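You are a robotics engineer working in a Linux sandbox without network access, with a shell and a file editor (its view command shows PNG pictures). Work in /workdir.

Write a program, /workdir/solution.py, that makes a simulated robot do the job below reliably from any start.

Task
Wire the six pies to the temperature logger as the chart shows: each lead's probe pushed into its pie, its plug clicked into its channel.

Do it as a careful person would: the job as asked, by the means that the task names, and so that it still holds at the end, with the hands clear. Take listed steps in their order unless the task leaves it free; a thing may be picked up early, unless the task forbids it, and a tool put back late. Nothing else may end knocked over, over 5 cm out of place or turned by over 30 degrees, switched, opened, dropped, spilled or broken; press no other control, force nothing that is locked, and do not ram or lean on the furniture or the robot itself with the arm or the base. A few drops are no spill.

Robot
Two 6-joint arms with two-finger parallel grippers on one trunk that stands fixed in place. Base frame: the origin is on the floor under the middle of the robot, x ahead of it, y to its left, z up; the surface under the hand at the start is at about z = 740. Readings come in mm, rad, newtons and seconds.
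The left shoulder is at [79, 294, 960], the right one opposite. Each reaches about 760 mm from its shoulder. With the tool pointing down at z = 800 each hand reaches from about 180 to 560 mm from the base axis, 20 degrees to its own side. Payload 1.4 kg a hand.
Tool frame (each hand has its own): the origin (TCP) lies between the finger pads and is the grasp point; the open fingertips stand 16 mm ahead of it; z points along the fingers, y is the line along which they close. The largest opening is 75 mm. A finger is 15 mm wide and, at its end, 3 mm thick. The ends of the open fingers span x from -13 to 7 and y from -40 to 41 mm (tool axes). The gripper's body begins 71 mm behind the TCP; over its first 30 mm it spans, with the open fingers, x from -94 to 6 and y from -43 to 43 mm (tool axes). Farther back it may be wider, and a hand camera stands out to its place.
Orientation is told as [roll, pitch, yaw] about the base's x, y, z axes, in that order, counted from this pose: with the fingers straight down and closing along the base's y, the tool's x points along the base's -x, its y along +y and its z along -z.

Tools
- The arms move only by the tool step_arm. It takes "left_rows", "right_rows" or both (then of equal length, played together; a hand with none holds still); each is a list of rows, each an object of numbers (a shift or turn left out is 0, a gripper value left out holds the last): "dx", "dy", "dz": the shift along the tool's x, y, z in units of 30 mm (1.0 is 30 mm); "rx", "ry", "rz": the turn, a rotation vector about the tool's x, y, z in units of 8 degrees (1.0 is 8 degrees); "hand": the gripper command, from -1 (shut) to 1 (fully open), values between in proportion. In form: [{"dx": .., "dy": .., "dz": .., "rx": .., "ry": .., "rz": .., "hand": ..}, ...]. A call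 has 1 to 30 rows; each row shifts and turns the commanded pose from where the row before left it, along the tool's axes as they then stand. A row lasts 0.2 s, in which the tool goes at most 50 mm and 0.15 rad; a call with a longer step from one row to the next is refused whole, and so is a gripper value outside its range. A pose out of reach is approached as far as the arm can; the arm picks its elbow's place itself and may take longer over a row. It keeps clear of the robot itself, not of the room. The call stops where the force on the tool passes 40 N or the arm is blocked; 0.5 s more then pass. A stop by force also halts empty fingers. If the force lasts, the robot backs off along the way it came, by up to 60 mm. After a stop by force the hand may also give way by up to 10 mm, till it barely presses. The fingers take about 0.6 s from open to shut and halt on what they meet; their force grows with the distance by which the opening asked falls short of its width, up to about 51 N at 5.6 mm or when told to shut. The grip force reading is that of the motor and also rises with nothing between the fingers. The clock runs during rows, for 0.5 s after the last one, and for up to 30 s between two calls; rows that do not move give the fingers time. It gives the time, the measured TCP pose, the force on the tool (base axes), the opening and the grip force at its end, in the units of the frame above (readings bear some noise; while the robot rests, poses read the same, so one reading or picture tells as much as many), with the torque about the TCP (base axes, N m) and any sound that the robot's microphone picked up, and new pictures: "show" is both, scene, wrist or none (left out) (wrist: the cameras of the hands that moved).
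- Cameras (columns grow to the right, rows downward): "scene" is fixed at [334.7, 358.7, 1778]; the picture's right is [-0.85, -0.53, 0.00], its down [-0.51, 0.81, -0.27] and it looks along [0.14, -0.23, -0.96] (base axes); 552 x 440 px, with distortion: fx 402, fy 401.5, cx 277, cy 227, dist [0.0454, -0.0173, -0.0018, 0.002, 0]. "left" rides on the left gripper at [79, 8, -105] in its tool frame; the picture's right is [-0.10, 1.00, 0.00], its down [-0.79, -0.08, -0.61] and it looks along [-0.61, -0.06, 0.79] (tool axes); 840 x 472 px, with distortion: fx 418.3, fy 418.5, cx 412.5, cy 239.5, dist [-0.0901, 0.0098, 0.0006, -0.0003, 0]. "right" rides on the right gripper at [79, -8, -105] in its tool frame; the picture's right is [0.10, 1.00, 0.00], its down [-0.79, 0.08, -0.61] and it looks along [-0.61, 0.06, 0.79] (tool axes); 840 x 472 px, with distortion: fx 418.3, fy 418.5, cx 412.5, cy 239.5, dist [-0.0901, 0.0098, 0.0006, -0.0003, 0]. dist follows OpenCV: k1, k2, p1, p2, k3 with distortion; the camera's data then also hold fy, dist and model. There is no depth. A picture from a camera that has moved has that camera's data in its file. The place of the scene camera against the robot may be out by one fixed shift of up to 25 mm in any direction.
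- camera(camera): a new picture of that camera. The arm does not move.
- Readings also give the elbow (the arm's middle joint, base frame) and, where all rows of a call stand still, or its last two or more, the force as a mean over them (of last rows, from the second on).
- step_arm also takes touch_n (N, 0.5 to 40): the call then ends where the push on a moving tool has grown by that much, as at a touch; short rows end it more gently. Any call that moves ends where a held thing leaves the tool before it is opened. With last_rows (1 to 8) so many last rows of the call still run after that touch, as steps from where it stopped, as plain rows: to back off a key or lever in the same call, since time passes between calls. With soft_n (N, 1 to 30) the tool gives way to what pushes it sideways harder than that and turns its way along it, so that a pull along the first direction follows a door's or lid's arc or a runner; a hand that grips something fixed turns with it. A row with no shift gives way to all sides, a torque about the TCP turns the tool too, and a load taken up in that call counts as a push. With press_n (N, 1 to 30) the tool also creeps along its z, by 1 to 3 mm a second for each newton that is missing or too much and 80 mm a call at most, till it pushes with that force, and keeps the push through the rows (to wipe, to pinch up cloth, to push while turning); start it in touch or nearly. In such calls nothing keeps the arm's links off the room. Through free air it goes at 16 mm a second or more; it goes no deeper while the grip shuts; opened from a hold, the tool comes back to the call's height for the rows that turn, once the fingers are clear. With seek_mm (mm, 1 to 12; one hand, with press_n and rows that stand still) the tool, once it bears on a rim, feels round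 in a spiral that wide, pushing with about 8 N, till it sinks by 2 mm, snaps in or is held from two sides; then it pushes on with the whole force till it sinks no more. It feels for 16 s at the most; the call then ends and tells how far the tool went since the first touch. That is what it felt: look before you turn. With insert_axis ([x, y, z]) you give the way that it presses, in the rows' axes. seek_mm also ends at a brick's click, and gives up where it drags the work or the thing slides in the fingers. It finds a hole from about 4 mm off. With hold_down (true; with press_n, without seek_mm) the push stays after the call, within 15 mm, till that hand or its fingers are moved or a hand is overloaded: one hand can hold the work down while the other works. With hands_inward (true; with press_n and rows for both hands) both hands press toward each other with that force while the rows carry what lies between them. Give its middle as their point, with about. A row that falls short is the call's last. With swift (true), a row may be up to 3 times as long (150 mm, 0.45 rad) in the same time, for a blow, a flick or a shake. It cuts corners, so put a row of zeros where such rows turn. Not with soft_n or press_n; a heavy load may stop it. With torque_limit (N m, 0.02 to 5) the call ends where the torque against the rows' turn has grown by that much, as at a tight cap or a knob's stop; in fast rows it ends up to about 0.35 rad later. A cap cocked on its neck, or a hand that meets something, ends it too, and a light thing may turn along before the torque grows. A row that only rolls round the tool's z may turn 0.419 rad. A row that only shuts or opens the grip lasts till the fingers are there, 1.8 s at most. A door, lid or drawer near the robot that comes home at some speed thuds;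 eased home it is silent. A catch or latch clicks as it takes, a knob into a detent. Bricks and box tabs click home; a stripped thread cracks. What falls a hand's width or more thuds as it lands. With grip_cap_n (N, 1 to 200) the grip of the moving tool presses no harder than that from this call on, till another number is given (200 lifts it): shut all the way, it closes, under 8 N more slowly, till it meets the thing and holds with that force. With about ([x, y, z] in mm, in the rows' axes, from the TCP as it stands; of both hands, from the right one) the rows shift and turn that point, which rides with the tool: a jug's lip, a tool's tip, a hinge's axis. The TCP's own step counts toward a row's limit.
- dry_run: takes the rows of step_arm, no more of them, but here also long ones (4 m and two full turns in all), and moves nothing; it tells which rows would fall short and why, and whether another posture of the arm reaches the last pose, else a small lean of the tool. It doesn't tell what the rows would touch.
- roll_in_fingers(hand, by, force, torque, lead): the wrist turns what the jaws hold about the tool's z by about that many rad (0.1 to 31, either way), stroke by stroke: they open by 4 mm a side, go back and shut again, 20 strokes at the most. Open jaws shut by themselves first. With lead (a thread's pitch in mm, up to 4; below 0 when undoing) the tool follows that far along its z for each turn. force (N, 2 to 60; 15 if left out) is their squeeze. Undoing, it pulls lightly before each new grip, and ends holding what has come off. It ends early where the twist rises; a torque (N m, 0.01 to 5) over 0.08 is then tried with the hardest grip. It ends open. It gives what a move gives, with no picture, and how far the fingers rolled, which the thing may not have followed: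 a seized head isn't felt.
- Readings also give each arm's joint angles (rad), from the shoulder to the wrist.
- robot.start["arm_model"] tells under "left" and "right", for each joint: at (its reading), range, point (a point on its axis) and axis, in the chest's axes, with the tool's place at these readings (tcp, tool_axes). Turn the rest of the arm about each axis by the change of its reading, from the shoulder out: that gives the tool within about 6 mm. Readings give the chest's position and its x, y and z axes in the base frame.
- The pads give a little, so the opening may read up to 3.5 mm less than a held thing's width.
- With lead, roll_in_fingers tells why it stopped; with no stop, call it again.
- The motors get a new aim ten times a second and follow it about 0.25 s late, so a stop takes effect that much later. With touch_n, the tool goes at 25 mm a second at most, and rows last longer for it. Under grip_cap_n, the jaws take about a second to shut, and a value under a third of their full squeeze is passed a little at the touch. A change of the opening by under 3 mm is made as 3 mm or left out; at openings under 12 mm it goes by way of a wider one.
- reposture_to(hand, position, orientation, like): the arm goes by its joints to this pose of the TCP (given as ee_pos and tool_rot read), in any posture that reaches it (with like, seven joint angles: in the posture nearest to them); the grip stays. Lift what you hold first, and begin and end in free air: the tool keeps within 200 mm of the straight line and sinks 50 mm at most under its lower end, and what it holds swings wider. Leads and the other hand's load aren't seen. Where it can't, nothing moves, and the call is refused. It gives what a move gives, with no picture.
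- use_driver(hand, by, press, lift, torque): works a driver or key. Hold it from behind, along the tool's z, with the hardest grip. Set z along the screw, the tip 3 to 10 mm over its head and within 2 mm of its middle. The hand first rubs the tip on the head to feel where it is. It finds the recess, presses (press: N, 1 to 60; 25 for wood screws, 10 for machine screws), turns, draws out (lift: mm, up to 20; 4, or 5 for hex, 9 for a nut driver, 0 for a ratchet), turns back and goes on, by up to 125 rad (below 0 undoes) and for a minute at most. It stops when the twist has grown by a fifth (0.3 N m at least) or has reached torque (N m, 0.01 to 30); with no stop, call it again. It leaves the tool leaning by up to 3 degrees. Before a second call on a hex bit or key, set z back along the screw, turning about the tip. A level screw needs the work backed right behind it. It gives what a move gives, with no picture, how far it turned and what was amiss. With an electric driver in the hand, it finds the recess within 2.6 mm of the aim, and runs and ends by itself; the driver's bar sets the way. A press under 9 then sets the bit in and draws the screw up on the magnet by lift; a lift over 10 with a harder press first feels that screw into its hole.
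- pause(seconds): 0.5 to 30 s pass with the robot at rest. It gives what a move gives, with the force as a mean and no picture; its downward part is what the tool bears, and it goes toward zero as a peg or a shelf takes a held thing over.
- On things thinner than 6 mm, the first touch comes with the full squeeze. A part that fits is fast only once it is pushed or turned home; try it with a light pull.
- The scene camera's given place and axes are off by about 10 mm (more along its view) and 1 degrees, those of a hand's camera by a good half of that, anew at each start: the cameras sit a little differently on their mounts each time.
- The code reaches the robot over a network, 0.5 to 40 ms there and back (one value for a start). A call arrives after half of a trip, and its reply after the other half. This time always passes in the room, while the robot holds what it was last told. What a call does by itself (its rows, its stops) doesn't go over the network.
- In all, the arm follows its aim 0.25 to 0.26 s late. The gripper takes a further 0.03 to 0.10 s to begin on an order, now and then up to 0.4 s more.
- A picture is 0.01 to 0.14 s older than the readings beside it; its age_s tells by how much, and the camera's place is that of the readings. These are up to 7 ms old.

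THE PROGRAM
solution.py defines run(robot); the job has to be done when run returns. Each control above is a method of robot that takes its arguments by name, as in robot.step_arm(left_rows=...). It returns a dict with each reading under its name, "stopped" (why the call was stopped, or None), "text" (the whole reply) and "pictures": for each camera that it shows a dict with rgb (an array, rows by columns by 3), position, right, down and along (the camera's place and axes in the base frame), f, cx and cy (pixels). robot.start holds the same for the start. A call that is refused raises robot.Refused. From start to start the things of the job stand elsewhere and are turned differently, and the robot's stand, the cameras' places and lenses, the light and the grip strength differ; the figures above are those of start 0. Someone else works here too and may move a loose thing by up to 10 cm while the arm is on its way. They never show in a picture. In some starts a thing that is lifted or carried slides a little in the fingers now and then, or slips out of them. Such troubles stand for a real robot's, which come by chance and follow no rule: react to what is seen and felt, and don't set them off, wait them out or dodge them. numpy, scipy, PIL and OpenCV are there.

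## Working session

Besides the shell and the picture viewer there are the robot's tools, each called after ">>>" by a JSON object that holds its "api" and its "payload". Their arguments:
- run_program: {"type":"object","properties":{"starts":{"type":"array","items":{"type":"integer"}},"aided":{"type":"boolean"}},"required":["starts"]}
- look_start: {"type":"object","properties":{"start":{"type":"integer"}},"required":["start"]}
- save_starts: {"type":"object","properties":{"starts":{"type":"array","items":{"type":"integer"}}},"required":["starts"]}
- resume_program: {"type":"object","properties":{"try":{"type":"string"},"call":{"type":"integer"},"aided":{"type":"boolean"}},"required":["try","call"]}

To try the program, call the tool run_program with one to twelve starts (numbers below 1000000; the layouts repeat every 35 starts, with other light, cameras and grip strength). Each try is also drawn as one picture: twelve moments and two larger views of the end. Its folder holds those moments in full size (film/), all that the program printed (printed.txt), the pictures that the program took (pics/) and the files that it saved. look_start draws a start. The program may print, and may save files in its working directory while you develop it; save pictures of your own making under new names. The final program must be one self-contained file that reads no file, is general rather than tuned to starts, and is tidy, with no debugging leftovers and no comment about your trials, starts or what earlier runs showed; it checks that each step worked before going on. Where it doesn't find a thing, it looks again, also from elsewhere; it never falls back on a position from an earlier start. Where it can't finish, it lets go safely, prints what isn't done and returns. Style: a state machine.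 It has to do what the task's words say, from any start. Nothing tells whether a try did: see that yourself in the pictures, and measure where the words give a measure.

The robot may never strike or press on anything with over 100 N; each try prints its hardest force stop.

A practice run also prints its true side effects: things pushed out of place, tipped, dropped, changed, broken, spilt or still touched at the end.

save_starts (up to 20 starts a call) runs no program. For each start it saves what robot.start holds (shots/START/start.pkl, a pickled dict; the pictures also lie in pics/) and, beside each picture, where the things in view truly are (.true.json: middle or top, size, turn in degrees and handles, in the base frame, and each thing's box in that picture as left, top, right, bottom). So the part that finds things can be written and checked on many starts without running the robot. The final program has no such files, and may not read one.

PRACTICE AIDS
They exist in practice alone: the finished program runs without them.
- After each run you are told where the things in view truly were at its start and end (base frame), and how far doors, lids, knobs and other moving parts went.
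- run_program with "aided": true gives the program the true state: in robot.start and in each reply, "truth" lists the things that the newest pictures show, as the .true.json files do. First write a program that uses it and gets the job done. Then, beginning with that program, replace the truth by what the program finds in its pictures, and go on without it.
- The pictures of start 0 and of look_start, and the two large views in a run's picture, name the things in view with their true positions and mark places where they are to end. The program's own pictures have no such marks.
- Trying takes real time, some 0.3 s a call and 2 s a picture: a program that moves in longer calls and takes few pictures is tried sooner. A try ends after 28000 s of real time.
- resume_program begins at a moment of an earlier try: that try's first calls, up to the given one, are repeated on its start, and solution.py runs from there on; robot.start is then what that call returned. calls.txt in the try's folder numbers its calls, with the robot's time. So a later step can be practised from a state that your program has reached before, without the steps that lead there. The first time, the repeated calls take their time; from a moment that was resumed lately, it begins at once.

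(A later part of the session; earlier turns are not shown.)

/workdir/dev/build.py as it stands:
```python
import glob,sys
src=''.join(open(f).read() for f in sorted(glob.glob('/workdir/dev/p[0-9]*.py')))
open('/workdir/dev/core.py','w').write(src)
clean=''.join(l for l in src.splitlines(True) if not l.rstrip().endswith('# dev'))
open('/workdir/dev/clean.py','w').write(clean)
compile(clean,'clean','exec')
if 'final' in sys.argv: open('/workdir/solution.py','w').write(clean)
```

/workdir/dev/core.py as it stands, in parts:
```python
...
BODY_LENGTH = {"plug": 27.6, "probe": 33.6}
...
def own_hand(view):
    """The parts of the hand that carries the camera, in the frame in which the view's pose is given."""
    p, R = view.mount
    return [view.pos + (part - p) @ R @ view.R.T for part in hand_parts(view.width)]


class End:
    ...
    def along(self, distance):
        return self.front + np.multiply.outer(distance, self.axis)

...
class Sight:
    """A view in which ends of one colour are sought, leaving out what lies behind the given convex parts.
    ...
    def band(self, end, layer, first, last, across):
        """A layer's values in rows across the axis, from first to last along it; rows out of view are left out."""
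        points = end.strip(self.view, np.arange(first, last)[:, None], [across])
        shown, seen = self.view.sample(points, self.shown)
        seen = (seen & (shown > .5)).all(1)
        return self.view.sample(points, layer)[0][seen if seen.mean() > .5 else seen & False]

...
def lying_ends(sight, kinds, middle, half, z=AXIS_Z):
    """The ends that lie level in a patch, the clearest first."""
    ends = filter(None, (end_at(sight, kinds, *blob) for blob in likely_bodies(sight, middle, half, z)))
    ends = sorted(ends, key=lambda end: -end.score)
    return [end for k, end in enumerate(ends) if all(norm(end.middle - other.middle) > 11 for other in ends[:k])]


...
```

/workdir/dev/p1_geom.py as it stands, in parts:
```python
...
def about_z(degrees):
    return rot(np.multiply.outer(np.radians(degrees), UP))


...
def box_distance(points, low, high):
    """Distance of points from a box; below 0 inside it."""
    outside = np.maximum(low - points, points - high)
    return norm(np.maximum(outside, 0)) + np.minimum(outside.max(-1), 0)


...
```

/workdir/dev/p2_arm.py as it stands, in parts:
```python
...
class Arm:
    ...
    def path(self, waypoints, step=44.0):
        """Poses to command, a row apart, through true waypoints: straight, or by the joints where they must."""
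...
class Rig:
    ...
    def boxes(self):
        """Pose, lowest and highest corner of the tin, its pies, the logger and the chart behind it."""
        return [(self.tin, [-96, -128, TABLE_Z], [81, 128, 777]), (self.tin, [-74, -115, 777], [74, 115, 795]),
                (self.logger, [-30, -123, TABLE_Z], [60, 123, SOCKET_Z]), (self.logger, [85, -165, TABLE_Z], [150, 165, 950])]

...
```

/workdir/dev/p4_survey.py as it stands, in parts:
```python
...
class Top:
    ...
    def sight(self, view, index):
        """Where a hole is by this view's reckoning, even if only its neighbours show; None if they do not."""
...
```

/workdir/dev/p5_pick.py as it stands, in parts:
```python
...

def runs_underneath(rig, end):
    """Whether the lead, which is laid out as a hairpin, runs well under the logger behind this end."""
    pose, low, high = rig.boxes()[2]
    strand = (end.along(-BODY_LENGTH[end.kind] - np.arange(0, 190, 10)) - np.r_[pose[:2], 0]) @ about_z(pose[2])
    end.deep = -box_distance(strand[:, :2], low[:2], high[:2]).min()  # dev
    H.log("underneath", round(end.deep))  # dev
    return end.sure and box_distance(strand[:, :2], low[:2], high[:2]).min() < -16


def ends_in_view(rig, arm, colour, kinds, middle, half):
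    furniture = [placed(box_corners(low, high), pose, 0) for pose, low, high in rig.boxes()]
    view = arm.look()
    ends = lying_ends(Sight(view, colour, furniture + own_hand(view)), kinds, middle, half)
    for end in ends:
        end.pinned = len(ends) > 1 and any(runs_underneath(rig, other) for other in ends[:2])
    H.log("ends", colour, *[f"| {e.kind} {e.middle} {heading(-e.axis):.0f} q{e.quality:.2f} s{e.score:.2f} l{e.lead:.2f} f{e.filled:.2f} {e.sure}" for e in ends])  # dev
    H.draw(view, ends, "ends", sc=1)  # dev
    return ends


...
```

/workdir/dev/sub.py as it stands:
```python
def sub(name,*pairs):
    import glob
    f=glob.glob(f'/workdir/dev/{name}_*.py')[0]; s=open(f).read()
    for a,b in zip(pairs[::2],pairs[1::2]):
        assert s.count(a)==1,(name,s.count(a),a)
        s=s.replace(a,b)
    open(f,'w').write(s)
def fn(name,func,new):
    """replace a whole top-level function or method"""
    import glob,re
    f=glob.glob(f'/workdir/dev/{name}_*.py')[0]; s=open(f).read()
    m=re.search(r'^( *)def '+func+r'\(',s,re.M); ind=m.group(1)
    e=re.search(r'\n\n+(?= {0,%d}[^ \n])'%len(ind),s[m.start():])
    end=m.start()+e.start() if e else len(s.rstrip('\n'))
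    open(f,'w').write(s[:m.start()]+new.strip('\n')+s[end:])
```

```bash
cd /workdir; python3 - <<'E'
import sys; sys.path.insert(0,'/workdir/dev')
from sub import *
fn('p5','runs_underneath','''def runs_underneath(rig, sight, end):
    """Whether the lead is seen to run straight from this end to the logger, on a course that goes well under it."""
    pose, low, high = rig.boxes()[2]
    back = BODY_LENGTH[end.kind] + np.arange(0, 190, 10)
    strand = (end.along(-back) - np.r_[pose[:2], 0]) @ about_z(pose[2])
    distance = box_distance(strand[:, :2], low[:2], high[:2])
    edge = back[np.argmax(distance < 12)]
    lead = sight.band(end, sight.own, -edge, 30 - edge, np.arange(-5, 6))
    H.log("underneath", round(-distance.min()), len(lead) and lead.max(1).mean())  # dev
    return end.sure and distance.min() < -14 and len(lead) > 0 and lead.max(1).mean() > .85
''')
sub('p5','runs_underneath(rig, other)','runs_underneath(rig, sight, other)',
'''    ends = lying_ends(Sight(view, colour, furniture + own_hand(view)), kinds, middle, half)
''','''    sight = Sight(view, colour, furniture + own_hand(view))
    ends = lying_ends(sight, kinds, middle, half)
''')
E
python3 dev/build.py; sed -n 24,52p dev/p5_pick.py; cat dev/p6_pivot.py dev/p7_insert.py
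```

```text
    return rig.clearance(p[..., None, :] + hand_points(opening) @ inverse(R)).min(-1)


def runs_underneath(rig, sight, end):
    """Whether the lead is seen to run straight from this end to the logger, on a course that goes well under it."""
    pose, low, high = rig.boxes()[2]
    back = BODY_LENGTH[end.kind] + np.arange(0, 190, 10)
    strand = (end.along(-back) - np.r_[pose[:2], 0]) @ about_z(pose[2])
    distance = box_distance(strand[:, :2], low[:2], high[:2])
    edge = back[np.argmax(distance < 12)]
    lead = sight.band(end, sight.own, -edge, 30 - edge, np.arange(-5, 6))
    H.log("underneath", round(-distance.min()), len(lead) and lead.max(1).mean())  # dev
    return end.sure and distance.min() < -14 and len(lead) > 0 and lead.max(1).mean() > .85


def ends_in_view(rig, arm, colour, kinds, middle, half):
    furniture = [placed(box_corners(low, high), pose, 0) for pose, low, high in rig.boxes()]
    view = arm.look()
    sight = Sight(view, colour, furniture + own_hand(view))
    ends = lying_ends(sight, kinds, middle, half)
    for end in ends:
        end.pinned = len(ends) > 1 and any(runs_underneath(rig, sight, other) for other in ends[:2])
    H.log("ends", colour, *[f"| {e.kind} {e.middle} {heading(-e.axis):.0f} q{e.quality:.2f} s{e.score:.2f} l{e.lead:.2f} f{e.filled:.2f} {e.sure}" for e in ends])  # dev
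    H.draw(view, ends, "ends", sc=1)  # dev
    return ends


def seek(rig, arm, colour, kinds, hint):
    """Look the table over, beginning at hint, for an end of the first of the kinds that still lie on it."""


# ---------------------------------------------------------------- swinging an end in the fingers
#
# An end is picked up crosswise to the fingers, but it goes in upright. The other hand's
# fingertip swings it in a light grip; its swing is the angle from the fingers to its pin.

PUSHING_EDGE = np.array([6.0, 0, 5])     # the point of the shut fingers that bears on the pin
LEVER = 8.0                              # how far ahead of the body it bears
FACING = 50                              # the swing at which the pin lies flat on those fingers


def swing_of(held):
    return np.degrees(np.arctan2(held.axis[..., 0], held.axis[..., 2]))


def swung(held, swing):
    axis = about_y(swing) @ UP
    return End(held.kind, held.grip + GRIP_TO_FRONT[held.kind] * axis, axis)


def pusher_pose(holder, meeting, held, swing, lead=0.0, back=0.0):
    """Pose of the other hand whose fingers hold the pin at a swing; lead is added along its push."""
    push, along = about_y(FACING) @ [-1, 0, 0], np.array([0.0, holder.side, 0])
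    R = np.c_[push, np.cross(along, push), along]
    contact = swung(held, swing).front + about_y(swing) @ [PIN_RADIUS[held.kind] - lead, 0, LEVER]
    return meeting[0] + meeting[1] @ (contact - R @ (PUSHING_EDGE + [0, 0, back])), meeting[1] @ R


def plan_meeting(rig, holder, held, tether):
    """A pose of the holding hand, beside the tin, at which both arms have room and the lead stays slack."""
    pusher, s = rig.other(holder), holder.side
    options = np.array(list(itertools.product((-10, -50, 30), (190, 160, 130, 90), (35, 45, 25), (20, 10, 30))), float)
    dx, dy, yaw, tilt = options.T
    p = np.c_[rig.tin[0] + dx, rig.tin[1] + s * dy, np.full(len(dx), 935)]
    R = rot(np.radians(-20 * s) * about_z(-s * yaw)[..., 0]) @ leaning(-s * yaw, tilt)
    room = holder.room(p, R)
    for swing, lead, back in ((120, 0, 80), (120, 0, 0), (25, 20, 0)):
        room = np.minimum(room, pusher.room(*pusher_pose(holder, (p, R), held, swing, lead, back)))
    cost = np.abs(options - options[0]) @ [3e-4, 4e-4, 6e-4, 6e-4] - np.minimum(room, .2)
    if tether is not None:
        cost += .003 * np.maximum(norm(p - tether) - 290, 0)
    best = cost.argmin()
    H.log("meeting", options[best], f"room {room[best]:.2f}")  # dev
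    return p[best], R[best]


def line(sight, end):  # dev
    band = sight.band(end, sight.logs, 18, 30, [-3.6, -1.2, -.6, 0, .6, 1.2, 3.6])  # dev
    return np.median(norm(band[:, 1:-1, None] - band[:, None, [0, -1]]).min(2).max(1)) if len(band) else np.nan  # dev
def watch(holder, colour, held, shift, least, most):
    """The held end as the other hand's camera sees it, within shift of its place and between two swings."""
    view = holder.rig.other(holder).look()
    p, R = holder.pose
    view.pos, view.R = (view.pos - p) @ R, R.T @ view.R
    sight, place = Sight(view, colour, back=13), near_held(swung(held, (least + most) / 2))
    x = 2 * sight.search(lambda x: place(2 * x), (shift // 2, shift // 2, 0, int(most - least) // 8 + 1, 0))[0]
    x = x + sight.search(lambda dx: place(x + dx), (2, 2, 0, 3, 0))[0]
    found = sight.refine(place, x, np.array([20, 20, .5, 50, .3]))
    H.log("watch", found.grip, f"swing {swing_of(found):.1f} q{found.quality:.2f} seen{found.seen:.2f} w{holder.width} line {line(sight, found):.2f}")  # dev
    H.draw(view, [found], "watch", 90, 1)  # dev
    if found.quality < .25 or not holding(holder):
        raise Trouble("the held %s %s is not seen from the side" % (colour, held.kind))
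    return found


def loosen(arm):
    for _ in range(3):
        arm.stay(opening=0, grip_cap_n=LIGHT_GRIP)
        if arm.squeeze < 13:
            return
        arm.stay(2, opening=0, grip_cap_n=FULL_GRIP)
    raise Trouble("the grip does not loosen")


def meet(rig, holder, held, tether):
    """Bring the held end and the other hand's shut fingers near each other."""
    pusher = rig.other(holder)
    meeting = plan_meeting(rig, holder, held, tether)
    p, R = holder.pose
    raised = nearest_in_reach(holder, np.r_[p[:2], max(p[2], 890)], R, meeting)
    waiting = pusher_pose(holder, meeting, held, 120, back=130)
    rig.drive({holder: holder.path([raised, meeting], step=24),
               pusher: pusher.path([nearest_in_reach(pusher, *waiting, pusher_pose(holder, meeting, held, 120))])}, 0)


def pivot(rig, holder, colour, held, least, wanted, most):
    """Swing the held end toward wanted, till it is under most; the end in the tool frame."""
    pusher, meeting = rig.other(holder), holder.pose
    swing = swing_of(held)
    pose = lambda end, swing, lead=0, back=0: pusher_pose(holder, meeting, end, swing, lead, back)
    pusher.move(pose(held, swing + 30, back=50), pose(held, swing + 30), step=25)
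    seen = first = watch(holder, colour, held, 8, swing - 28, swing + 14)
    swing, lead = swing_of(seen), 8.0
    for _ in range(3):
        pusher.nudge(*pose(first, swing + 8))
        loosen(holder)
        for _ in range(8):
            aim = max(wanted, swing - 35, least + .35 * (swing - least))
            pusher.nudge(*pose(first, aim, lead), free=False)
            seen = watch(holder, colour, seen, 4, aim - 22, swing + 4)
            swing = swing_of(seen)
            lever = ((pusher.pose[0] + pusher.pose[1] @ PUSHING_EDGE - holder.pose[0]) @ holder.pose[1] - seen.front) @ seen.axis  # dev
            H.log(f"aim {aim:.0f} lead {lead:.1f} lever {lever:.1f} slid", seen.grip - first.grip, pusher.force, holder.squeeze)  # dev
            if swing < min(wanted + 5, most):
                break
            lead = min(lead + np.clip(.6 * np.radians(swing - aim) * GRIP_TO_FRONT[held.kind], -7, 6), 26)
        holder.stay(opening=0, grip_cap_n=FULL_GRIP)
        pusher.nudge(*pose(first, swing + 25), free=False)
        seen = watch(holder, colour, seen, 4, swing - 8, swing + 12)
        swing = swing_of(seen)
        if swing < most + 1.5:
            break
    slid = (seen.grip - first.grip) * [1, 0, .5]
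    return swung(End(held.kind, held.front + slid, held.axis), swing)


def part(rig, holder):
    """Take the other hand away from the held end and home."""
    pusher = rig.other(holder)
    p, R = pusher.pose
    pusher.move(nearest_in_reach(pusher, p - 70 * R[:, 2] + 15 * UP, R, home_pose(pusher)), home_pose(pusher))


# ---------------------------------------------------------------- putting an end into its hole

FEELING_FORCE = 4.0
TESTING_FORCE = {"plug": 10.0, "probe": 5.5}
# Where the tip is set down, one touch after the other: beyond the hole as the camera sees it, and to its side.
TOUCHES = np.array([[5, 0, 0], [0, 0, 0], [0, 0, 0], [-2, 0, 0], [2, 0, 0], [-4, 1, 0], [-6, 0, 0], [4, -1, 0]])
OVER_ENDS, OVER_LEADS = 915, 1020        # heights of the TCP that clear the standing ends, and any loop of their leads


def upright_pose(held, tip, stance):
    """Pose of the hand that holds an end with its tip at a point.

    A stance is the hand's compass direction and the degrees by which the end leans from upright along it."""
    yaw, lean = np.moveaxis(stance, -1, 0)
    R = leaning(yaw, swing_of(held))
    R = rot(np.radians(lean)[..., None] * R[..., 1]) @ rot(np.cross(turn(R, held.axis), -UP)) @ R
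    return tip - turn(R, held.tip), R


def stances(rig, arm, held, index, leans=(0,)):
    """Stances over a hole, and their merit: 1 with ample room, 0 or less with none."""
    hole, offsets = rig.holes[index], np.array(list(itertools.product(range(-40, 41, 10), leans)), float)
    options = offsets + [heading(hole - arm.base), 0]
    over = lambda height: upright_pose(held, hole + height * UP, options)
    depth = PIN_LENGTH[held.kind]
    q, room = arm.reading_for(*over(-depth - 12))[2:]
    room = np.minimum(room, arm.room(*over(25)))
    gap = hand_clearance(rig, *over(-depth), RELEASE_OPENING)
    cramped = np.clip(.05 - room_from_frame(*arm.pushing(q, -20 * UP, held.tip), arm.side), 0, .15)
    merit = np.minimum(np.minimum((room - .02) / .07, (gap + 8) / 16), 1) - np.abs(offsets) @ [.005, .25]
    return options, np.where(room > .005, merit - 3 * cramped * np.clip(merit, 0, 1), -2)


def plan_swing(rig, arm, held, index):
    """The least swing that will do for a hole, the one that suits it best, and the largest."""
    swings = np.arange(22, 59, 3)
    merit = stances(rig, arm, swung(held, swings[:, None]), index)[1].max(1)
    good = swings[merit > min(.05, merit.max() - .3)]
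    least, most = good.min() - 1, good.max() + 1
    wanted = min(max(31, least + 9), least + .45 * (most - least))
    H.log("swings", merit.round(1).tolist(), least, wanted, most)  # dev
    return min(least, wanted - 5), wanted, min(most + 1, max(42, wanted + 7))


def choose_stance(rig, arm, held, index, tried):
    """The best stance over a hole, if possible one that differs from those that were tried."""
    hole = rig.holes[index]
    options, merit = stances(rig, arm, held, index, leans=(0, -2.5, 2.5, -4.5, 4.5))
    worn = sum(np.abs(options[:, 0] - stance[0]) < 15 for stance in tried)
    for k in np.argsort(.6 * worn - merit)[:20]:
        H.log("stance", options[k], f"merit {merit[k]:.2f}")  # dev
        heights = 26, -PIN_LENGTH[held.kind] - 15
        if merit[k] > -.8 and arm.reaches(*(upright_pose(held, hole + height * UP, options[k]) for height in heights)):
            return options[k]
    raise Trouble("the hand has no room over the hole")


def hover(rig, arm, held, index, tried):
    """Bring the held end upright over its hole, wherever that is now; the hole's place and the stance."""
    top, moved = rig.tops[index // 6], True
    low = np.interp(swing_of(held), (42, 54), (26, 16))      # any higher, the hole would be out of the picture
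    for _ in range(4):
        hole, stance = rig.holes[index], choose_stance(rig, arm, held, index, tried)
        nearer = hole - 60 * unit((hole - arm.base) * [1, 1, 0])
        over = lambda height: nearest_in_reach(arm, *upright_pose(held, hole + height * UP, stance),
                                               upright_pose(swung(held, 55), nearer + height * UP, stance))
        if rig.standing:
            arm.move(over(80), over(50), over(low))
        else:
            p, R = arm.pose          # a low way drags the lead's other end least
            arm.move(nearest_in_reach(arm, np.r_[p[:2], over(26)[0][2]], R, over(26)), over(26), over(low))
        view = arm.look()
        seen = top.sight(view, index)
        if seen is not None or not moved or top.holes_seen(view, top.pose, within=4):
            return hole if seen is None else seen, stance
        arm.move(over(80), viewpoint(arm, np.r_[top.pose[:2], top.z], 290, stance[0], 15, ahead=14))
        if not top.track(arm.look()):
            raise Trouble("the %s is not where it was" % top.name)
        moved = norm(rig.holes[index] - hole) > 5
    raise Trouble("the %s keeps moving" % top.name)


def tip_of(arm, held):
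    return held.carried(*arm.pose).tip


def lift_off(arm, height):
    """Read positions that take the tool straight up to a height."""
    p = arm.read_pose[0]
    return np.array([p] + [np.r_[p[:2], height]] * 2)


def touch_down(arm, held, p, R):
    """Set the tip down at a read pose and lean on it lightly.

    It comes in from one side each time, so that the joints' friction and play act alike."""
    way_in = np.array([[-4, 5, 9], [-4, 5, 9], [0, 0, 6], [0, 0, 3], [0, 0, 0], [0, 0, -3], [0, 0, -3]])
    way_in = p + way_in @ about_z(heading(p - arm.base)).T
    arm.press((np.vstack([lift_off(arm, p[2] + 9), way_in]), R), np.zeros(3))
    arm.press(arm.read_pose, [-FEELING_FORCE * UP] * 2, held.tip)


def brush_aside(arm, p, R):
    """Take the tip round a read pose, just above the top, so that no lead stays where the body would pinch it."""
    radii = np.r_[5, 8, np.full(9, 12), 6]
    circle = radii[:, None] * about_z(heading(arm.read_pose[0] - p) + 45 * np.arange(len(radii)))[..., 0]
    arm.press((np.r_[p[:2], arm.read_pose[0][2] + 2] + circle, R), np.zeros(3))


def is_caught(arm, held):
    """Whether the tip stays put when it is pushed to either side with hardly any weight on it."""
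    p, R = arm.read_pose
    for sign, limit in ((1, 9), (-1, 13)):
        before = arm.read_pose[0]
        arm.press((p, R), [3 * sign * R[:, 1] - 1.5 * UP] * 2, held.tip)
        H.log("caught", f"{abs((arm.read_pose[0] - before) @ R[:, 1]):.1f}", arm.read_pose[0] - p, arm.force)  # dev
        if abs((arm.read_pose[0] - before) @ R[:, 1]) > limit:
            return False
    arm.press((p, R), [-FEELING_FORCE * UP] * 2, held.tip)
    return True


def works_in(arm, held, level, miss):
    """Stir the tip toward a hole close by and push on it; whether it sinks below the top's level and is held there."""
    down, depth = -FEELING_FORCE * UP, lambda: level - tip_of(arm, held)[2]
    p, R = arm.read_pose
    if depth() < 5:
        sideways = np.r_[np.linspace(1.2, 2.2, 8), 0][:, None] * about_z(45 * np.arange(9))[..., 0]
        arm.press((p + np.clip(miss, -2, 2), R), down + sideways, held.tip)
        H.log("stir", f"{depth():.1f}", arm.read_pose[0] - p, arm.force)  # dev
    if depth() < 1:
        return False
    p, R = arm.read_pose
    arm.press((p - 2.5 * UP, R), [-TESTING_FORCE[held.kind] * UP] * 3, held.tip)
    H.log("sink", f"{depth():.1f}", arm.force)  # dev
    return arm.rig.snapped or depth() > 4.5 and is_caught(arm, held)


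def enter(rig, arm, colour, held, index, hole, stance):
    """Try to bring the tip of the held end into its hole; the end in the tool frame, and whether it is in.

    The tip is first set down just beyond the hole, where the camera sees both on one level.
    Each further touch is aimed by what the last one missed."""
    top = rig.tops[index // 6]
    arm.nudge(*upright_pose(held, hole + 13 * UP, stance))
    view = arm.look()
    held, seen = in_hand_again(view, colour, held), top.sight(view, index)
    hole = hole if seen is None else seen
    H.draw(view, [held.carried(*arm.pose)], "aim", 130, 2, [hole])  # dev
    axes, level = about_z(heading(hole - view.pos)), hole[2]
    p, R = arm.reading_near(*upright_pose(held, hole, stance))
    for count, offset in enumerate(TOUCHES @ axes.T):
        touch_down(arm, held, p + offset, R)
        view = arm.look()
        held = in_hand_again(view, colour, held)
        tip = tip_of(arm, held)
        seen = top.hole_near(view, index, tip - offset)
        miss = -offset if seen is None else np.clip(seen - tip, -10, 10)
        ahead, aside, _ = miss @ axes
        H.log("touch", count, f"miss {ahead:.1f} {aside:.1f} seen {seen is not None} depth {level - tip[2]:.1f} by reading", (hole - tip) @ axes, arm.force)  # dev
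        H.draw(view, [held.carried(*arm.pose)], "touch", 130, 2, [tip + miss])  # dev
        if seen is not None and (ahead < -3 or abs(aside) > 2.5):
            level = tip[2]
        elif works_in(arm, held, level, miss):
            return held, True
        p = p + offset + miss
        if count == 0 and rig.standing and level - tip_of(arm, held)[2] < 3:
            brush_aside(arm, p, R)
    arm.press((lift_off(arm, p[2] + 15), R), np.zeros(3))
    return held, False


def push_home(rig, arm, held):
    """Push an entered end straight down, harder and harder, until it snaps in and once more; whether it did."""
    p, R = arm.read_pose

    def press(force, ahead):
        reply = arm.press((np.r_[p[:2], arm.read_pose[0][2] - ahead], R), [-force * UP] * 3, held.tip)
        H.log("press", force, f"depth {(PIE_Z if held.kind == 'probe' else SOCKET_Z) - tip_of(arm, held)[2]:.1f}", arm.read_pose[0] - p, arm.force, reply["stopped"], rig.snapped)  # dev
        return not reply["stopped"] and norm((arm.read_pose[0] - p)[:2]) < 5 + force / 5

    for force in range(8 if held.kind == "probe" else 12, 37, 4):
        if not press(force, 3 if force < 10 else 2):
            break
        if rig.snapped:
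            press(min(force + 4, max(force, 24)), 2)
            break
    if force > 12 and arm.force[2] > force / 2:
        press(force / 2, 0)
    press(4, 0)
    arm.relax()
    return rig.snapped


def withdraw(arm):
    """Open the fingers and draw them back along their length, so that they slip out from under any lead."""
    arm.stay(2, opening=RELEASE_OPENING)
    p, R = arm.pose
    drawn = lambda height: nearest_in_reach(arm, p + R[:, 2] * height / R[2, 2], R, (p + height * UP, R))
    arm.move(drawn(18), step=12)
    arm.move(drawn(45), drawn(OVER_ENDS - p[2]), step=22)


def rise(arm, height):
    """Take the hand up to a height, and somewhat back along its fingers, so that a lead on them slips off their tips."""
    p, R = arm.pose
    way = UP - R[:, 2]
    easy = np.r_[arm.base[:2] + 280 * unit((p - arm.base)[:2]), height], leaning(heading(np.cross(R[:, 1], UP)), 25)
    arm.move(nearest_in_reach(arm, p + way * max(height - p[2], 0) / way[2], R, easy), step=22)


def draw_out(arm):
    """Lift the held end straight up, out of any hole that it is in; whether it came."""
    p, R = arm.pose
    for height in (12, 25, 40):
        arm.nudge(p + height * UP, R, free=False)
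        if arm.pose[0][2] - p[2] < height - 11:
            return False
    return True
```

>>> {"api": "run_program", "payload": {"starts": [124,136,137,138,111,133,128,130,119,125,134,127], "aided": true}}

```text
start 124: the program ran to its end; ended at 612 s after 640 calls; force stops 1, the hardest at 40 N; side effects: none; picture: runs/032_start124/film.png
truly, at the start (base frame, mm): red lead middle [385.0, 367.0, 743.0]; red probe middle [267.0, 433.0, 746.0], turned -111.0 degrees; red plug middle [260.0, 395.0, 746.0], turned -111.0 degrees; blue lead middle [402.0, 318.0, 744.0]; blue probe middle [272.0, 345.0, 746.0], turned -102.0 degrees; blue plug middle [275.0, 313.0, 746.0], turned -94.0 degrees; green lead middle [487.0, 126.0, 743.0]; green probe middle [390.0, 218.0, 746.0], turned -125.0 degrees; green plug middle [373.0, 184.0, 746.0], turned -125.0 degrees; black lead middle [388.0, -177.0, 743.0]; black probe middle [254.0, -187.0, 746.0], turned -77.0 degrees; black plug middle [268.0, -222.0, 746.0], turned -77.0 degrees; white lead middle [452.0, -241.0, 743.0]; white probe middle [321.0, -270.0, 746.0], turned -69.0 degrees; white plug middle [340.0, -304.0, 746.0], turned -69.0 degrees; purple lead middle [465.0, -354.0, 743.0]
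truly, at the end (base frame, mm): red lead middle [385.0, 367.0, 743.0]; red probe middle [267.0, 433.0, 746.0], turned -111.0 degrees; red plug middle [260.0, 395.0, 746.0], turned -111.0 degrees; blue lead middle [402.0, 319.0, 744.0]; blue probe middle [272.0, 345.0, 746.0], turned -102.0 degrees; blue plug middle [275.0, 314.0, 746.0], turned -94.0 degrees; green lead middle [318.0, 197.0, 759.0]; black lead middle [341.0, 119.0, 816.0]; black probe middle [371.0, -2.0, 798.0], turned -26.0 degrees; black plug middle [399.0, 168.0, 808.0], turned 18.0 degrees; white lead middle [383.0, 49.0, 835.0]; white probe middle [289.0, -84.0, 798.0], turned -51.0 degrees; white plug middle [471.0, 156.0, 808.0], turned 39.0 degrees; purple lead middle [476.0, 43.0, 823.0]; purple probe middle [371.0, -84.0, 798.0], turned -69.0 degrees; purple plug middle [542.0, 144.0, 808.0], turned 29.0 degrees
pick: stopped in row 2 (left hand): the force on the tool passed its limit at 40 N (the readings are from after the stop); the commanded pose is now the measured one
swing: the grip does not loosen
swing: the held green probe is not seen from the side
swing: stopped in row 8 (left hand): the held thing left the tool; the commanded pose is now the measured one
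not done: the green plug, the green probe, the red probe, the red plug, the blue probe, the blue plug

start 136: the program ran to its end; ended at 862 s after 910 calls; force stops 0; side effects: none; picture: runs/032_start136/film.png
truly, at the start (base frame, mm): red lead middle [446.0, 317.0, 743.0]; red probe middle [325.0, 382.0, 746.0], turned -112.0 degrees; red plug middle [324.0, 342.0, 746.0], turned -107.0 degrees; blue lead middle [449.0, 243.0, 743.0]; blue probe middle [320.0, 282.0, 746.0], turned -101.0 degrees; blue plug middle [322.0, 244.0, 746.0], turned -95.0 degrees; green lead middle [540.0, 118.0, 743.0]; green probe middle [430.0, 195.0, 746.0], turned -116.0 degrees; green plug middle [419.0, 158.0, 746.0], turned -116.0 degrees; black lead middle [447.0, -178.0, 743.0]; black probe middle [313.0, -186.0, 746.0], turned -78.0 degrees; black plug middle [327.0, -222.0, 746.0], turned -78.0 degrees; white lead middle [578.0, -228.0, 743.0]; white probe middle [445.0, -215.0, 746.0], turned -87.0 degrees; white plug middle [452.0, -253.0, 746.0], turned -87.0 degrees; purple lead middle [443.0, -416.0, 743.0]
truly, at the end (base frame, mm): red lead middle [409.0, 155.0, 819.0]; red probe middle [340.0, 58.0, 798.0], turned -116.0 degrees; red plug middle [373.0, 262.0, 748.0], turned -93.0 degrees; blue lead middle [451.0, 239.0, 743.0]; blue probe middle [322.0, 253.0, 746.0], turned -92.0 degrees; blue plug middle [321.0, 241.0, 746.0], turned -94.0 degrees; green lead middle [393.0, 65.0, 805.0]; green probe middle [343.0, -24.0, 798.0], turned -102.0 degrees; black lead middle [431.0, 117.0, 821.0]; black probe middle [425.0, -20.0, 798.0], turned -61.0 degrees; black plug middle [485.0, 146.0, 826.0], turned -11.0 degrees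; white lead middle [452.0, 24.0, 841.0]; white probe middle [347.0, -106.0, 798.0], turned -69.0 degrees; white plug middle [544.0, 104.0, 826.0], turned 46.0 degrees; purple lead middle [556.0, -11.0, 830.0]; purple probe middle [429.0, -102.0, 798.0], turned -105.0 degrees
swing: the held green plug is not seen from the side
swing: the held green plug is not seen from the side
swing: the held green probe is not seen from the side
hover: the logger is not where it was
not done: the green plug, the red plug, the blue probe, the blue plug

start 137: the program ran to its end; ended at 1130 s after 1239 calls; force stops 2, the hardest at 40 N; side effects: none; picture: runs/032_start137/film.png
truly, at the start (base frame, mm): red lead middle [506.0, 410.0, 743.0]; red probe middle [369.0, 424.0, 746.0], turned -90.0 degrees; red plug middle [383.0, 390.0, 746.0], turned -82.0 degrees; blue lead middle [502.0, 374.0, 743.0]; blue probe middle [366.0, 338.0, 746.0], turned -68.0 degrees; blue plug middle [398.0, 310.0, 746.0], turned -73.0 degrees; green lead middle [517.0, 200.0, 743.0]; green probe middle [385.0, 221.0, 746.0], turned -91.0 degrees; green plug middle [390.0, 183.0, 746.0], turned -91.0 degrees; black lead middle [417.0, -197.0, 743.0]; black probe middle [287.0, -163.0, 746.0], turned -96.0 degrees; black plug middle [289.0, -201.0, 746.0], turned -96.0 degrees; white lead middle [506.0, -323.0, 743.0]; white probe middle [386.0, -262.0, 746.0], turned -108.0 degrees; white plug middle [380.0, -300.0, 746.0], turned -108.0 degrees; purple lead middle [556.0, -442.0, 743.0]
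truly, at the end (base frame, mm): red lead middle [448.0, 109.0, 813.0]; red probe middle [333.0, 106.0, 798.0], turned -114.0 degrees; red plug middle [529.0, 44.0, 807.0], turned 48.0 degrees; blue lead middle [490.0, 143.0, 825.0]; blue probe middle [416.0, 112.0, 819.0], turned -97.0 degrees; blue plug middle [381.0, 187.0, 752.0], turned -94.0 degrees; green lead middle [449.0, 90.0, 828.0]; green probe middle [340.0, 24.0, 798.0], turned 120.0 degrees; green plug middle [527.0, 116.0, 807.0], turned -92.0 degrees; black lead middle [492.0, 41.0, 801.0]; black probe middle [421.0, 30.0, 798.0], turned -54.0 degrees; black plug middle [528.0, 80.0, 807.0], turned 56.0 degrees; white lead middle [459.0, 17.0, 829.0]; white probe middle [346.0, -58.0, 798.0], turned -66.0 degrees; white plug middle [530.0, 8.0, 807.0], turned -12.0 degrees; purple lead middle [487.0, -57.0, 820.0]
enter: the black plug does not find its hole
push: the grip does not loosen
not done: the blue probe, the blue plug

start 138: the program ran to its end; ended at 885 s after 980 calls; force stops 0; side effects: none; picture: runs/032_start138/film.png
truly, at the start (base frame, mm): red lead middle [587.0, 486.0, 743.0]; red probe middle [468.0, 424.0, 746.0], turned -54.0 degrees; red plug middle [496.0, 396.0, 746.0], turned -54.0 degrees; blue lead middle [516.0, 327.0, 743.0]; blue probe middle [385.0, 355.0, 746.0], turned -94.0 degrees; blue plug middle [388.0, 317.0, 746.0], turned -94.0 degrees; green lead middle [599.0, 212.0, 743.0]; green probe middle [467.0, 216.0, 746.0], turned -89.0 degrees; green plug middle [474.0, 178.0, 746.0], turned -89.0 degrees; black lead middle [484.0, -215.0, 743.0]; black probe middle [361.0, -160.0, 746.0], turned -106.0 degrees; black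 plug middle [357.0, -198.0, 746.0], turned -106.0 degrees; white lead middle [602.0, -318.0, 743.0]; white probe middle [479.0, -263.0, 746.0], turned -105.0 degrees; white plug middle [475.0, -301.0, 746.0], turned -105.0 degrees; purple lead middle [481.0, -360.0, 743.0]
truly, at the end (base frame, mm): red lead middle [441.0, -1.0, 835.0]; red probe middle [346.0, 85.0, 798.0], turned -123.0 degrees; red plug middle [533.0, 19.0, 807.0], turned -17.0 degrees; blue lead middle [520.0, 26.0, 840.0]; blue probe middle [428.0, 85.0, 798.0], turned -107.0 degrees; blue plug middle [532.0, -53.0, 807.0], turned -83.0 degrees; green lead middle [481.0, 31.0, 832.0]; green probe middle [347.0, 3.0, 798.0], turned 34.0 degrees; green plug middle [535.0, 91.0, 807.0], turned -128.0 degrees; black lead middle [506.0, 87.0, 820.0]; black probe middle [429.0, 3.0, 798.0], turned -59.0 degrees; black plug middle [534.0, 55.0, 807.0], turned -38.0 degrees; white lead middle [465.0, 1.0, 829.0]; white probe middle [347.0, -79.0, 798.0], turned -66.0 degrees; white plug middle [533.0, -17.0, 807.0], turned -43.0 degrees; purple lead middle [490.0, -86.0, 820.0]
all six pies are wired

start 111: the program ran to its end; ended at 1096 s after 1226 calls; force stops 1, the hardest at 40 N; side effects: none; picture: runs/032_start111/film.png
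truly, at the start (base frame, mm): red lead middle [476.0, 477.0, 747.0]; red probe middle [350.0, 519.0, 746.0], turned -101.0 degrees; red plug middle [349.0, 480.0, 746.0], turned -102.0 degrees; blue lead middle [560.0, 496.0, 743.0]; blue probe middle [436.0, 446.0, 746.0], turned -60.0 degrees; blue plug middle [461.0, 417.0, 746.0], turned -60.0 degrees; green lead middle [467.0, 415.0, 743.0]; green probe middle [343.0, 362.0, 746.0], turned -59.0 degrees; green plug middle [368.0, 333.0, 746.0], turned -58.0 degrees; black lead middle [616.0, -81.0, 743.0]; black probe middle [483.0, -89.0, 746.0], turned -80.0 degrees; black plug middle [495.0, -125.0, 746.0], turned -80.0 degrees; white lead middle [632.0, -158.0, 743.0]; white probe middle [500.0, -186.0, 746.0], turned -68.0 degrees; white plug middle [520.0, -219.0, 746.0], turned -68.0 degrees; purple lead middle [508.0, -251.0, 742.0]
truly, at the end (base frame, mm): red lead middle [511.0, 156.0, 821.0]; red probe middle [394.0, 185.0, 798.0], turned -97.0 degrees; red plug middle [581.0, 145.0, 807.0], turned 25.0 degrees; blue lead middle [561.0, 160.0, 842.0]; blue probe middle [476.0, 189.0, 798.0], turned -123.0 degrees; blue plug middle [584.0, 73.0, 807.0], turned -167.0 degrees; green lead middle [483.0, 179.0, 817.0]; green probe middle [398.0, 103.0, 798.0], turned 113.0 degrees; green plug middle [578.0, 217.0, 807.0], turned -77.0 degrees; black lead middle [513.0, 197.0, 806.0]; black probe middle [480.0, 107.0, 798.0], turned -25.0 degrees; black plug middle [580.0, 181.0, 809.0], turned -1.0 degrees; white lead middle [511.0, 116.0, 833.0]; white probe middle [402.0, 21.0, 798.0], turned -60.0 degrees; white plug middle [583.0, 109.0, 807.0], turned -5.0 degrees; purple lead middle [566.0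, -10.0, 816.0]
pick: the fingers did not close on the blue plug alone
pick: the fingers did not close on the blue plug alone
hover: the hand has no room over the hole
all six pies are wired

start 133: the program ran to its end; ended at 951 s after 1045 calls; force stops 0; side effects: none; picture: runs/032_start133/film.png
truly, at the start (base frame, mm): red lead middle [528.0, 427.0, 744.0]; red probe middle [405.0, 484.0, 746.0], turned -119.0 degrees; red plug middle [413.0, 462.0, 746.0], turned -124.0 degrees; blue lead middle [518.0, 443.0, 743.0]; blue probe middle [397.0, 384.0, 746.0], turned -54.0 degrees; blue plug middle [425.0, 356.0, 746.0], turned -60.0 degrees; green lead middle [427.0, 329.0, 742.0]; green probe middle [291.0, 334.0, 746.0], turned -68.0 degrees; green plug middle [311.0, 301.0, 746.0], turned -68.0 degrees; black lead middle [444.0, -144.0, 744.0]; black probe middle [313.0, -116.0, 746.0], turned -95.0 degrees; black plug middle [317.0, -153.0, 746.0], turned -88.0 degrees; white lead middle [387.0, -194.0, 743.0]; white probe middle [254.0, -216.0, 746.0], turned -73.0 degrees; white plug middle [271.0, -250.0, 746.0], turned -72.0 degrees; purple lead middle [467.0, -415.0, 743.0]
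truly, at the end (base frame, mm): red lead middle [389.0, 157.0, 815.0]; red probe middle [285.0, 161.0, 798.0], turned -147.0 degrees; red plug middle [460.0, 81.0, 807.0], turned 44.0 degrees; blue lead middle [454.0, 193.0, 829.0]; blue probe middle [367.0, 159.0, 798.0], turned -132.0 degrees; green lead middle [399.0, 105.0, 834.0]; green probe middle [283.0, 79.0, 798.0], turned 77.0 degrees; green plug middle [455.0, 153.0, 807.0], turned -94.0 degrees; black lead middle [434.0, 156.0, 816.0]; black probe middle [365.0, 77.0, 798.0], turned -51.0 degrees; black plug middle [457.0, 117.0, 807.0], turned -37.0 degrees; white lead middle [398.0, 56.0, 826.0]; white probe middle [282.0, -3.0, 798.0], turned -53.0 degrees; white plug middle [462.0, 45.0, 807.0], turned 114.0 degrees; purple lead middle [424.0, -8.0, 821.0]; purple probe middle [364.0, -5.0, 798.0], turned -92.0 degrees
seek: the blue plug is not found
seek: the blue plug is not found
seek: the blue plug is not found
seek: the blue plug is not found
not done: the blue plug

start 128: the program ran to its end; ended at 958 s after 1078 calls; force stops 0; side effects: none; picture: runs/032_start128/film.png
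truly, at the start (base frame, mm): red lead middle [481.0, 571.0, 743.0]; red probe middle [362.0, 509.0, 746.0], turned -54.0 degrees; red plug middle [389.0, 482.0, 746.0], turned -54.0 degrees; blue lead middle [501.0, 375.0, 742.0]; blue probe middle [370.0, 399.0, 746.0], turned -93.0 degrees; blue plug middle [374.0, 361.0, 746.0], turned -93.0 degrees; green lead middle [499.0, 275.0, 742.0]; green probe middle [377.0, 298.0, 746.0], turned -108.0 degrees; green plug middle [371.0, 260.0, 746.0], turned -108.0 degrees; black lead middle [378.0, -152.0, 743.0]; black probe middle [256.0, -98.0, 746.0], turned -105.0 degrees; black plug middle [252.0, -136.0, 746.0], turned -106.0 degrees; white lead middle [446.0, -193.0, 744.0]; white probe middle [308.0, -223.0, 746.0], turned -64.0 degrees; white plug middle [342.0, -256.0, 746.0], turned -78.0 degrees; purple lead middle [454.0, -277.0, 743.0]
truly, at the end (base frame, mm): red lead middle [392.0, 117.0, 825.0]; red probe middle [285.0, 152.0, 798.0], turned -146.0 degrees; red plug middle [460.0, 84.0, 807.0], turned 136.0 degrees; blue lead middle [453.0, 77.0, 849.0]; blue probe middle [367.0, 152.0, 798.0], turned -103.0 degrees; blue plug middle [457.0, 12.0, 807.0], turned -152.0 degrees; green lead middle [380.0, 145.0, 831.0]; green probe middle [285.0, 70.0, 798.0], turned 172.0 degrees; green plug middle [462.0, 156.0, 807.0], turned -93.0 degrees; black lead middle [438.0, 150.0, 810.0]; black probe middle [367.0, 70.0, 798.0], turned -48.0 degrees; black plug middle [461.0, 120.0, 807.0], turned -54.0 degrees; white lead middle [393.0, 71.0, 830.0]; white probe middle [285.0, -12.0, 798.0], turned -49.0 degrees; white plug middle [459.0, 48.0, 807.0], turned -31.0 degrees; purple lead middle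 [421.0, -15.0, 819.0]
all six pies are wired

start 130: the program ran to its end; ended at 912 s after 1008 calls; force stops 0; side effects: none; picture: runs/032_start130/film.png
truly, at the start (base frame, mm): red lead middle [409.0, 408.0, 743.0]; red probe middle [276.0, 397.0, 746.0], turned -77.0 degrees; red plug middle [290.0, 361.0, 746.0], turned -77.0 degrees; blue lead middle [473.0, 222.0, 743.0]; blue probe middle [355.0, 286.0, 746.0], turned -111.0 degrees; blue plug middle [348.0, 250.0, 746.0], turned -107.0 degrees; green lead middle [359.0, 193.0, 743.0]; green probe middle [226.0, 207.0, 746.0], turned -87.0 degrees; green plug middle [233.0, 169.0, 746.0], turned -87.0 degrees; black lead middle [492.0, -253.0, 742.0]; black probe middle [389.0, -210.0, 746.0], turned -112.0 degrees; black plug middle [381.0, -247.0, 746.0], turned -112.0 degrees; white lead middle [434.0, -347.0, 743.0]; white probe middle [303.0, -317.0, 746.0], turned -94.0 degrees; white plug middle [306.0, -356.0, 746.0], turned -94.0 degrees; purple lead middle [505.0, -468.0, 743.0]
truly, at the end (base frame, mm): red lead middle [335.0, 42.0, 826.0]; red probe middle [241.0, 62.0, 798.0], turned -167.0 degrees; red plug middle [423.0, 8.0, 807.0], turned 78.0 degrees; blue lead middle [378.0, -27.0, 809.0]; blue probe middle [323.0, 58.0, 798.0], turned -119.0 degrees; blue plug middle [420.0, -64.0, 807.0], turned -50.0 degrees; green lead middle [336.0, 46.0, 824.0]; green probe middle [238.0, -20.0, 798.0], turned 127.0 degrees; green plug middle [427.0, 80.0, 807.0], turned -103.0 degrees; black lead middle [387.0, 73.0, 828.0]; black probe middle [319.0, -24.0, 798.0], turned -60.0 degrees; black plug middle [425.0, 44.0, 807.0], turned -60.0 degrees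; white lead middle [346.0, -15.0, 834.0]; white probe middle [234.0, -102.0, 798.0], turned -25.0 degrees; white plug middle [422.0, -28.0, 807.0], turned -8.0 degrees; purple lead middle [396.0, -148.0, 881.0]
all six pies are wired

start 119: the program ran to its end; ended at 1090 s after 1217 calls; force stops 0; side effects: none; picture: runs/032_start119/film.png
truly, at the start (base frame, mm): red lead middle [548.0, 406.0, 743.0]; red probe middle [414.0, 399.0, 746.0], turned -79.0 degrees; red plug middle [427.0, 363.0, 746.0], turned -79.0 degrees; blue lead middle [463.0, 213.0, 743.0]; blue probe middle [329.0, 226.0, 746.0], turned -87.0 degrees; blue plug middle [337.0, 188.0, 746.0], turned -87.0 degrees; green lead middle [590.0, 133.0, 742.0]; green probe middle [486.0, 136.0, 746.0], turned -86.0 degrees; green plug middle [495.0, 99.0, 746.0], turned -86.0 degrees; black lead middle [507.0, -284.0, 743.0]; black probe middle [379.0, -244.0, 746.0], turned -99.0 degrees; black plug middle [379.0, -283.0, 746.0], turned -99.0 degrees; white lead middle [402.0, -384.0, 743.0]; white probe middle [297.0, -300.0, 746.0], turned -120.0 degrees; white plug middle [283.0, -336.0, 746.0], turned -120.0 degrees; purple lead middle [479.0, -544.0, 743.0]
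truly, at the end (base frame, mm): red lead middle [548.0, 406.0, 743.0]; red probe middle [414.0, 399.0, 746.0], turned -79.0 degrees; red plug middle [427.0, 363.0, 746.0], turned -79.0 degrees; blue lead middle [463.0, 213.0, 743.0]; blue probe middle [329.0, 226.0, 746.0], turned -87.0 degrees; blue plug middle [337.0, 188.0, 746.0], turned -87.0 degrees; green lead middle [590.0, 133.0, 742.0]; green probe middle [486.0, 136.0, 746.0], turned -86.0 degrees; green plug middle [495.0, 99.0, 746.0], turned -86.0 degrees; black lead middle [488.0, 16.0, 821.0]; black probe middle [429.0, -75.0, 798.0], turned -9.0 degrees; black plug middle [520.0, -15.0, 807.0], turned -45.0 degrees; white lead middle [446.0, -327.0, 747.0]; white probe middle [447.0, -241.0, 746.0], turned 121.0 degrees; white plug middle [357.0, -296.0, 746.0], turned 95.0 degrees; purple lead middle [479.0, -544.0, 743.0]
enter: the black probe does not find its hole
enter: the white probe does not find its hole
enter: the white probe does not find its hole
push: the white plug does not snap in
not done: the white probe, the white plug, the purple plug, the purple probe, the green plug, the green probe, the red probe, the red plug, the blue probe, the blue plug

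start 125: the program ran to its end; ended at 916 s after 1039 calls; force stops 0; side effects: none; picture: runs/032_start125/film.png
truly, at the start (base frame, mm): red lead middle [422.0, 410.0, 743.0]; red probe middle [290.0, 436.0, 746.0], turned -93.0 degrees; red plug middle [294.0, 398.0, 746.0], turned -94.0 degrees; blue lead middle [436.0, 336.0, 743.0]; blue probe middle [302.0, 336.0, 746.0], turned -82.0 degrees; blue plug middle [313.0, 300.0, 746.0], turned -82.0 degrees; green lead middle [498.0, 178.0, 743.0]; green probe middle [397.0, 266.0, 746.0], turned -122.0 degrees; green plug middle [381.0, 230.0, 746.0], turned -122.0 degrees; black lead middle [540.0, -189.0, 743.0]; black probe middle [407.0, -172.0, 746.0], turned -89.0 degrees; black plug middle [414.0, -210.0, 746.0], turned -89.0 degrees; white lead middle [545.0, -268.0, 743.0]; white probe middle [413.0, -288.0, 746.0], turned -73.0 degrees; white plug middle [429.0, -323.0, 746.0], turned -73.0 degrees; purple lead middle [526.0, -383.0, 743.0]
truly, at the end (base frame, mm): red lead middle [377.0, 71.0, 827.0]; red probe middle [281.0, 106.0, 798.0], turned 175.0 degrees; red plug middle [442.0, 37.0, 807.0], turned 19.0 degrees; blue lead middle [452.0, 52.0, 835.0]; blue probe middle [363.0, 103.0, 798.0], turned -138.0 degrees; blue plug middle [447.0, -34.0, 807.0], turned -19.0 degrees; green lead middle [387.0, 19.0, 837.0]; green probe middle [278.0, 24.0, 798.0], turned -166.0 degrees; green plug middle [437.0, 109.0, 807.0], turned -105.0 degrees; black lead middle [401.0, 111.0, 811.0]; black probe middle [360.0, 21.0, 798.0], turned -50.0 degrees; black plug middle [439.0, 73.0, 807.0], turned -22.0 degrees; white lead middle [379.0, 26.0, 833.0]; white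 probe middle [275.0, -58.0, 798.0], turned -23.0 degrees; white plug middle [445.0, 2.0, 807.0], turned -1.0 degrees; purple lead middle [415.0, -66.0, 821.0]
all six pies are wired

start 134: the program ran to its end; ended at 899 s after 1010 calls; force stops 0; side effects: none; picture: runs/032_start134/film.png
truly, at the start (base frame, mm): red lead middle [426.0, 396.0, 743.0]; red probe middle [299.0, 439.0, 746.0], turned -100.0 degrees; red plug middle [298.0, 401.0, 746.0], turned -100.0 degrees; blue lead middle [439.0, 286.0, 743.0]; blue probe middle [319.0, 346.0, 746.0], turned -108.0 degrees; blue plug middle [313.0, 308.0, 746.0], turned -108.0 degrees; green lead middle [471.0, 193.0, 744.0]; green probe middle [362.0, 253.0, 746.0], turned -115.0 degrees; green plug middle [351.0, 215.0, 746.0], turned -115.0 degrees; black lead middle [457.0, -177.0, 743.0]; black probe middle [327.0, -142.0, 746.0], turned -97.0 degrees; black plug middle [329.0, -180.0, 746.0], turned -97.0 degrees; white lead middle [329.0, -322.0, 743.0]; white probe middle [215.0, -252.0, 746.0], turned -113.0 degrees; white plug middle [206.0, -289.0, 746.0], turned -113.0 degrees; purple lead middle [425.0, -331.0, 743.0]
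truly, at the end (base frame, mm): red lead middle [355.0, 68.0, 828.0]; red probe middle [252.0, 102.0, 798.0], turned -158.0 degrees; red plug middle [427.0, 35.0, 807.0], turned 50.0 degrees; blue lead middle [426.0, 50.0, 840.0]; blue probe middle [334.0, 99.0, 798.0], turned -110.0 degrees; blue plug middle [431.0, -37.0, 807.0], turned 74.0 degrees; green lead middle [364.0, 24.0, 835.0]; green probe middle [249.0, 20.0, 798.0], turned 162.0 degrees; green plug middle [423.0, 107.0, 807.0], turned -103.0 degrees; black lead middle [388.0, 106.0, 812.0]; black probe middle [331.0, 17.0, 798.0], turned -21.0 degrees; black plug middle [425.0, 71.0, 807.0], turned 2.0 degrees; white lead middle [372.0, 2.0, 825.0]; white probe middle [246.0, -62.0, 798.0], turned -16.0 degrees; white plug middle [429.0, -1.0, 807.0], turned -57.0 degrees; purple lead middle [392.0, -56.0, 823.0]
all six pies are wired

start 127: the program ran to its end; ended at 962 s after 1082 calls; force stops 5, the hardest at 45 N; side effects: none; picture: runs/032_start127/film.png
truly, at the start (base frame, mm): red lead middle [498.0, 352.0, 743.0]; red probe middle [372.0, 398.0, 746.0], turned -101.0 degrees; red plug middle [370.0, 359.0, 746.0], turned -101.0 degrees; blue lead middle [353.0, 269.0, 743.0]; green lead middle [465.0, 171.0, 743.0]; green probe middle [333.0, 149.0, 746.0], turned -72.0 degrees; green plug middle [351.0, 115.0, 746.0], turned -72.0 degrees; black lead middle [448.0, -242.0, 743.0]; black probe middle [314.0, -252.0, 746.0], turned -57.0 degrees; black plug middle [340.0, -280.0, 746.0], turned -57.0 degrees; white lead middle [377.0, -362.0, 743.0]; white probe middle [244.0, -369.0, 746.0], turned -78.0 degrees; white plug middle [257.0, -405.0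, 746.0], turned -78.0 degrees; purple lead middle [347.0, -533.0, 743.0]; purple probe middle [225.0, -477.0, 746.0], turned -106.0 degrees; purple plug middle [220.0, -515.0, 746.0], turned -106.0 degrees
truly, at the end (base frame, mm): red lead middle [353.0, -36.0, 824.0]; red plug middle [420.0, -60.0, 807.0], turned 50.0 degrees; blue lead middle [386.0, -83.0, 829.0]; blue probe middle [321.0, 3.0, 798.0], turned -125.0 degrees; blue plug middle [418.0, -132.0, 810.0], turned -45.0 degrees; green lead middle [334.0, -53.0, 841.0]; green probe middle [238.0, -79.0, 798.0], turned 36.0 degrees; green plug middle [422.0, 12.0, 807.0], turned -115.0 degrees; black lead middle [421.0, -9.0, 831.0]; black probe middle [320.0, -79.0, 798.0], turned -20.0 degrees; black plug middle [421.0, -24.0, 807.0], turned -69.0 degrees; white lead middle [350.0, -78.0, 827.0]; white probe middle [238.0, -161.0, 798.0], turned -64.0 degrees; white plug middle [419.0, -96.0, 807.0], turned -14.0 degrees; purple lead middle [373.0, -98.0, 837.0]; purple probe middle [320.0, -161.0, 798.0], turned -118.0 degrees
push: the blue plug does not snap in
not done: the blue plug
```

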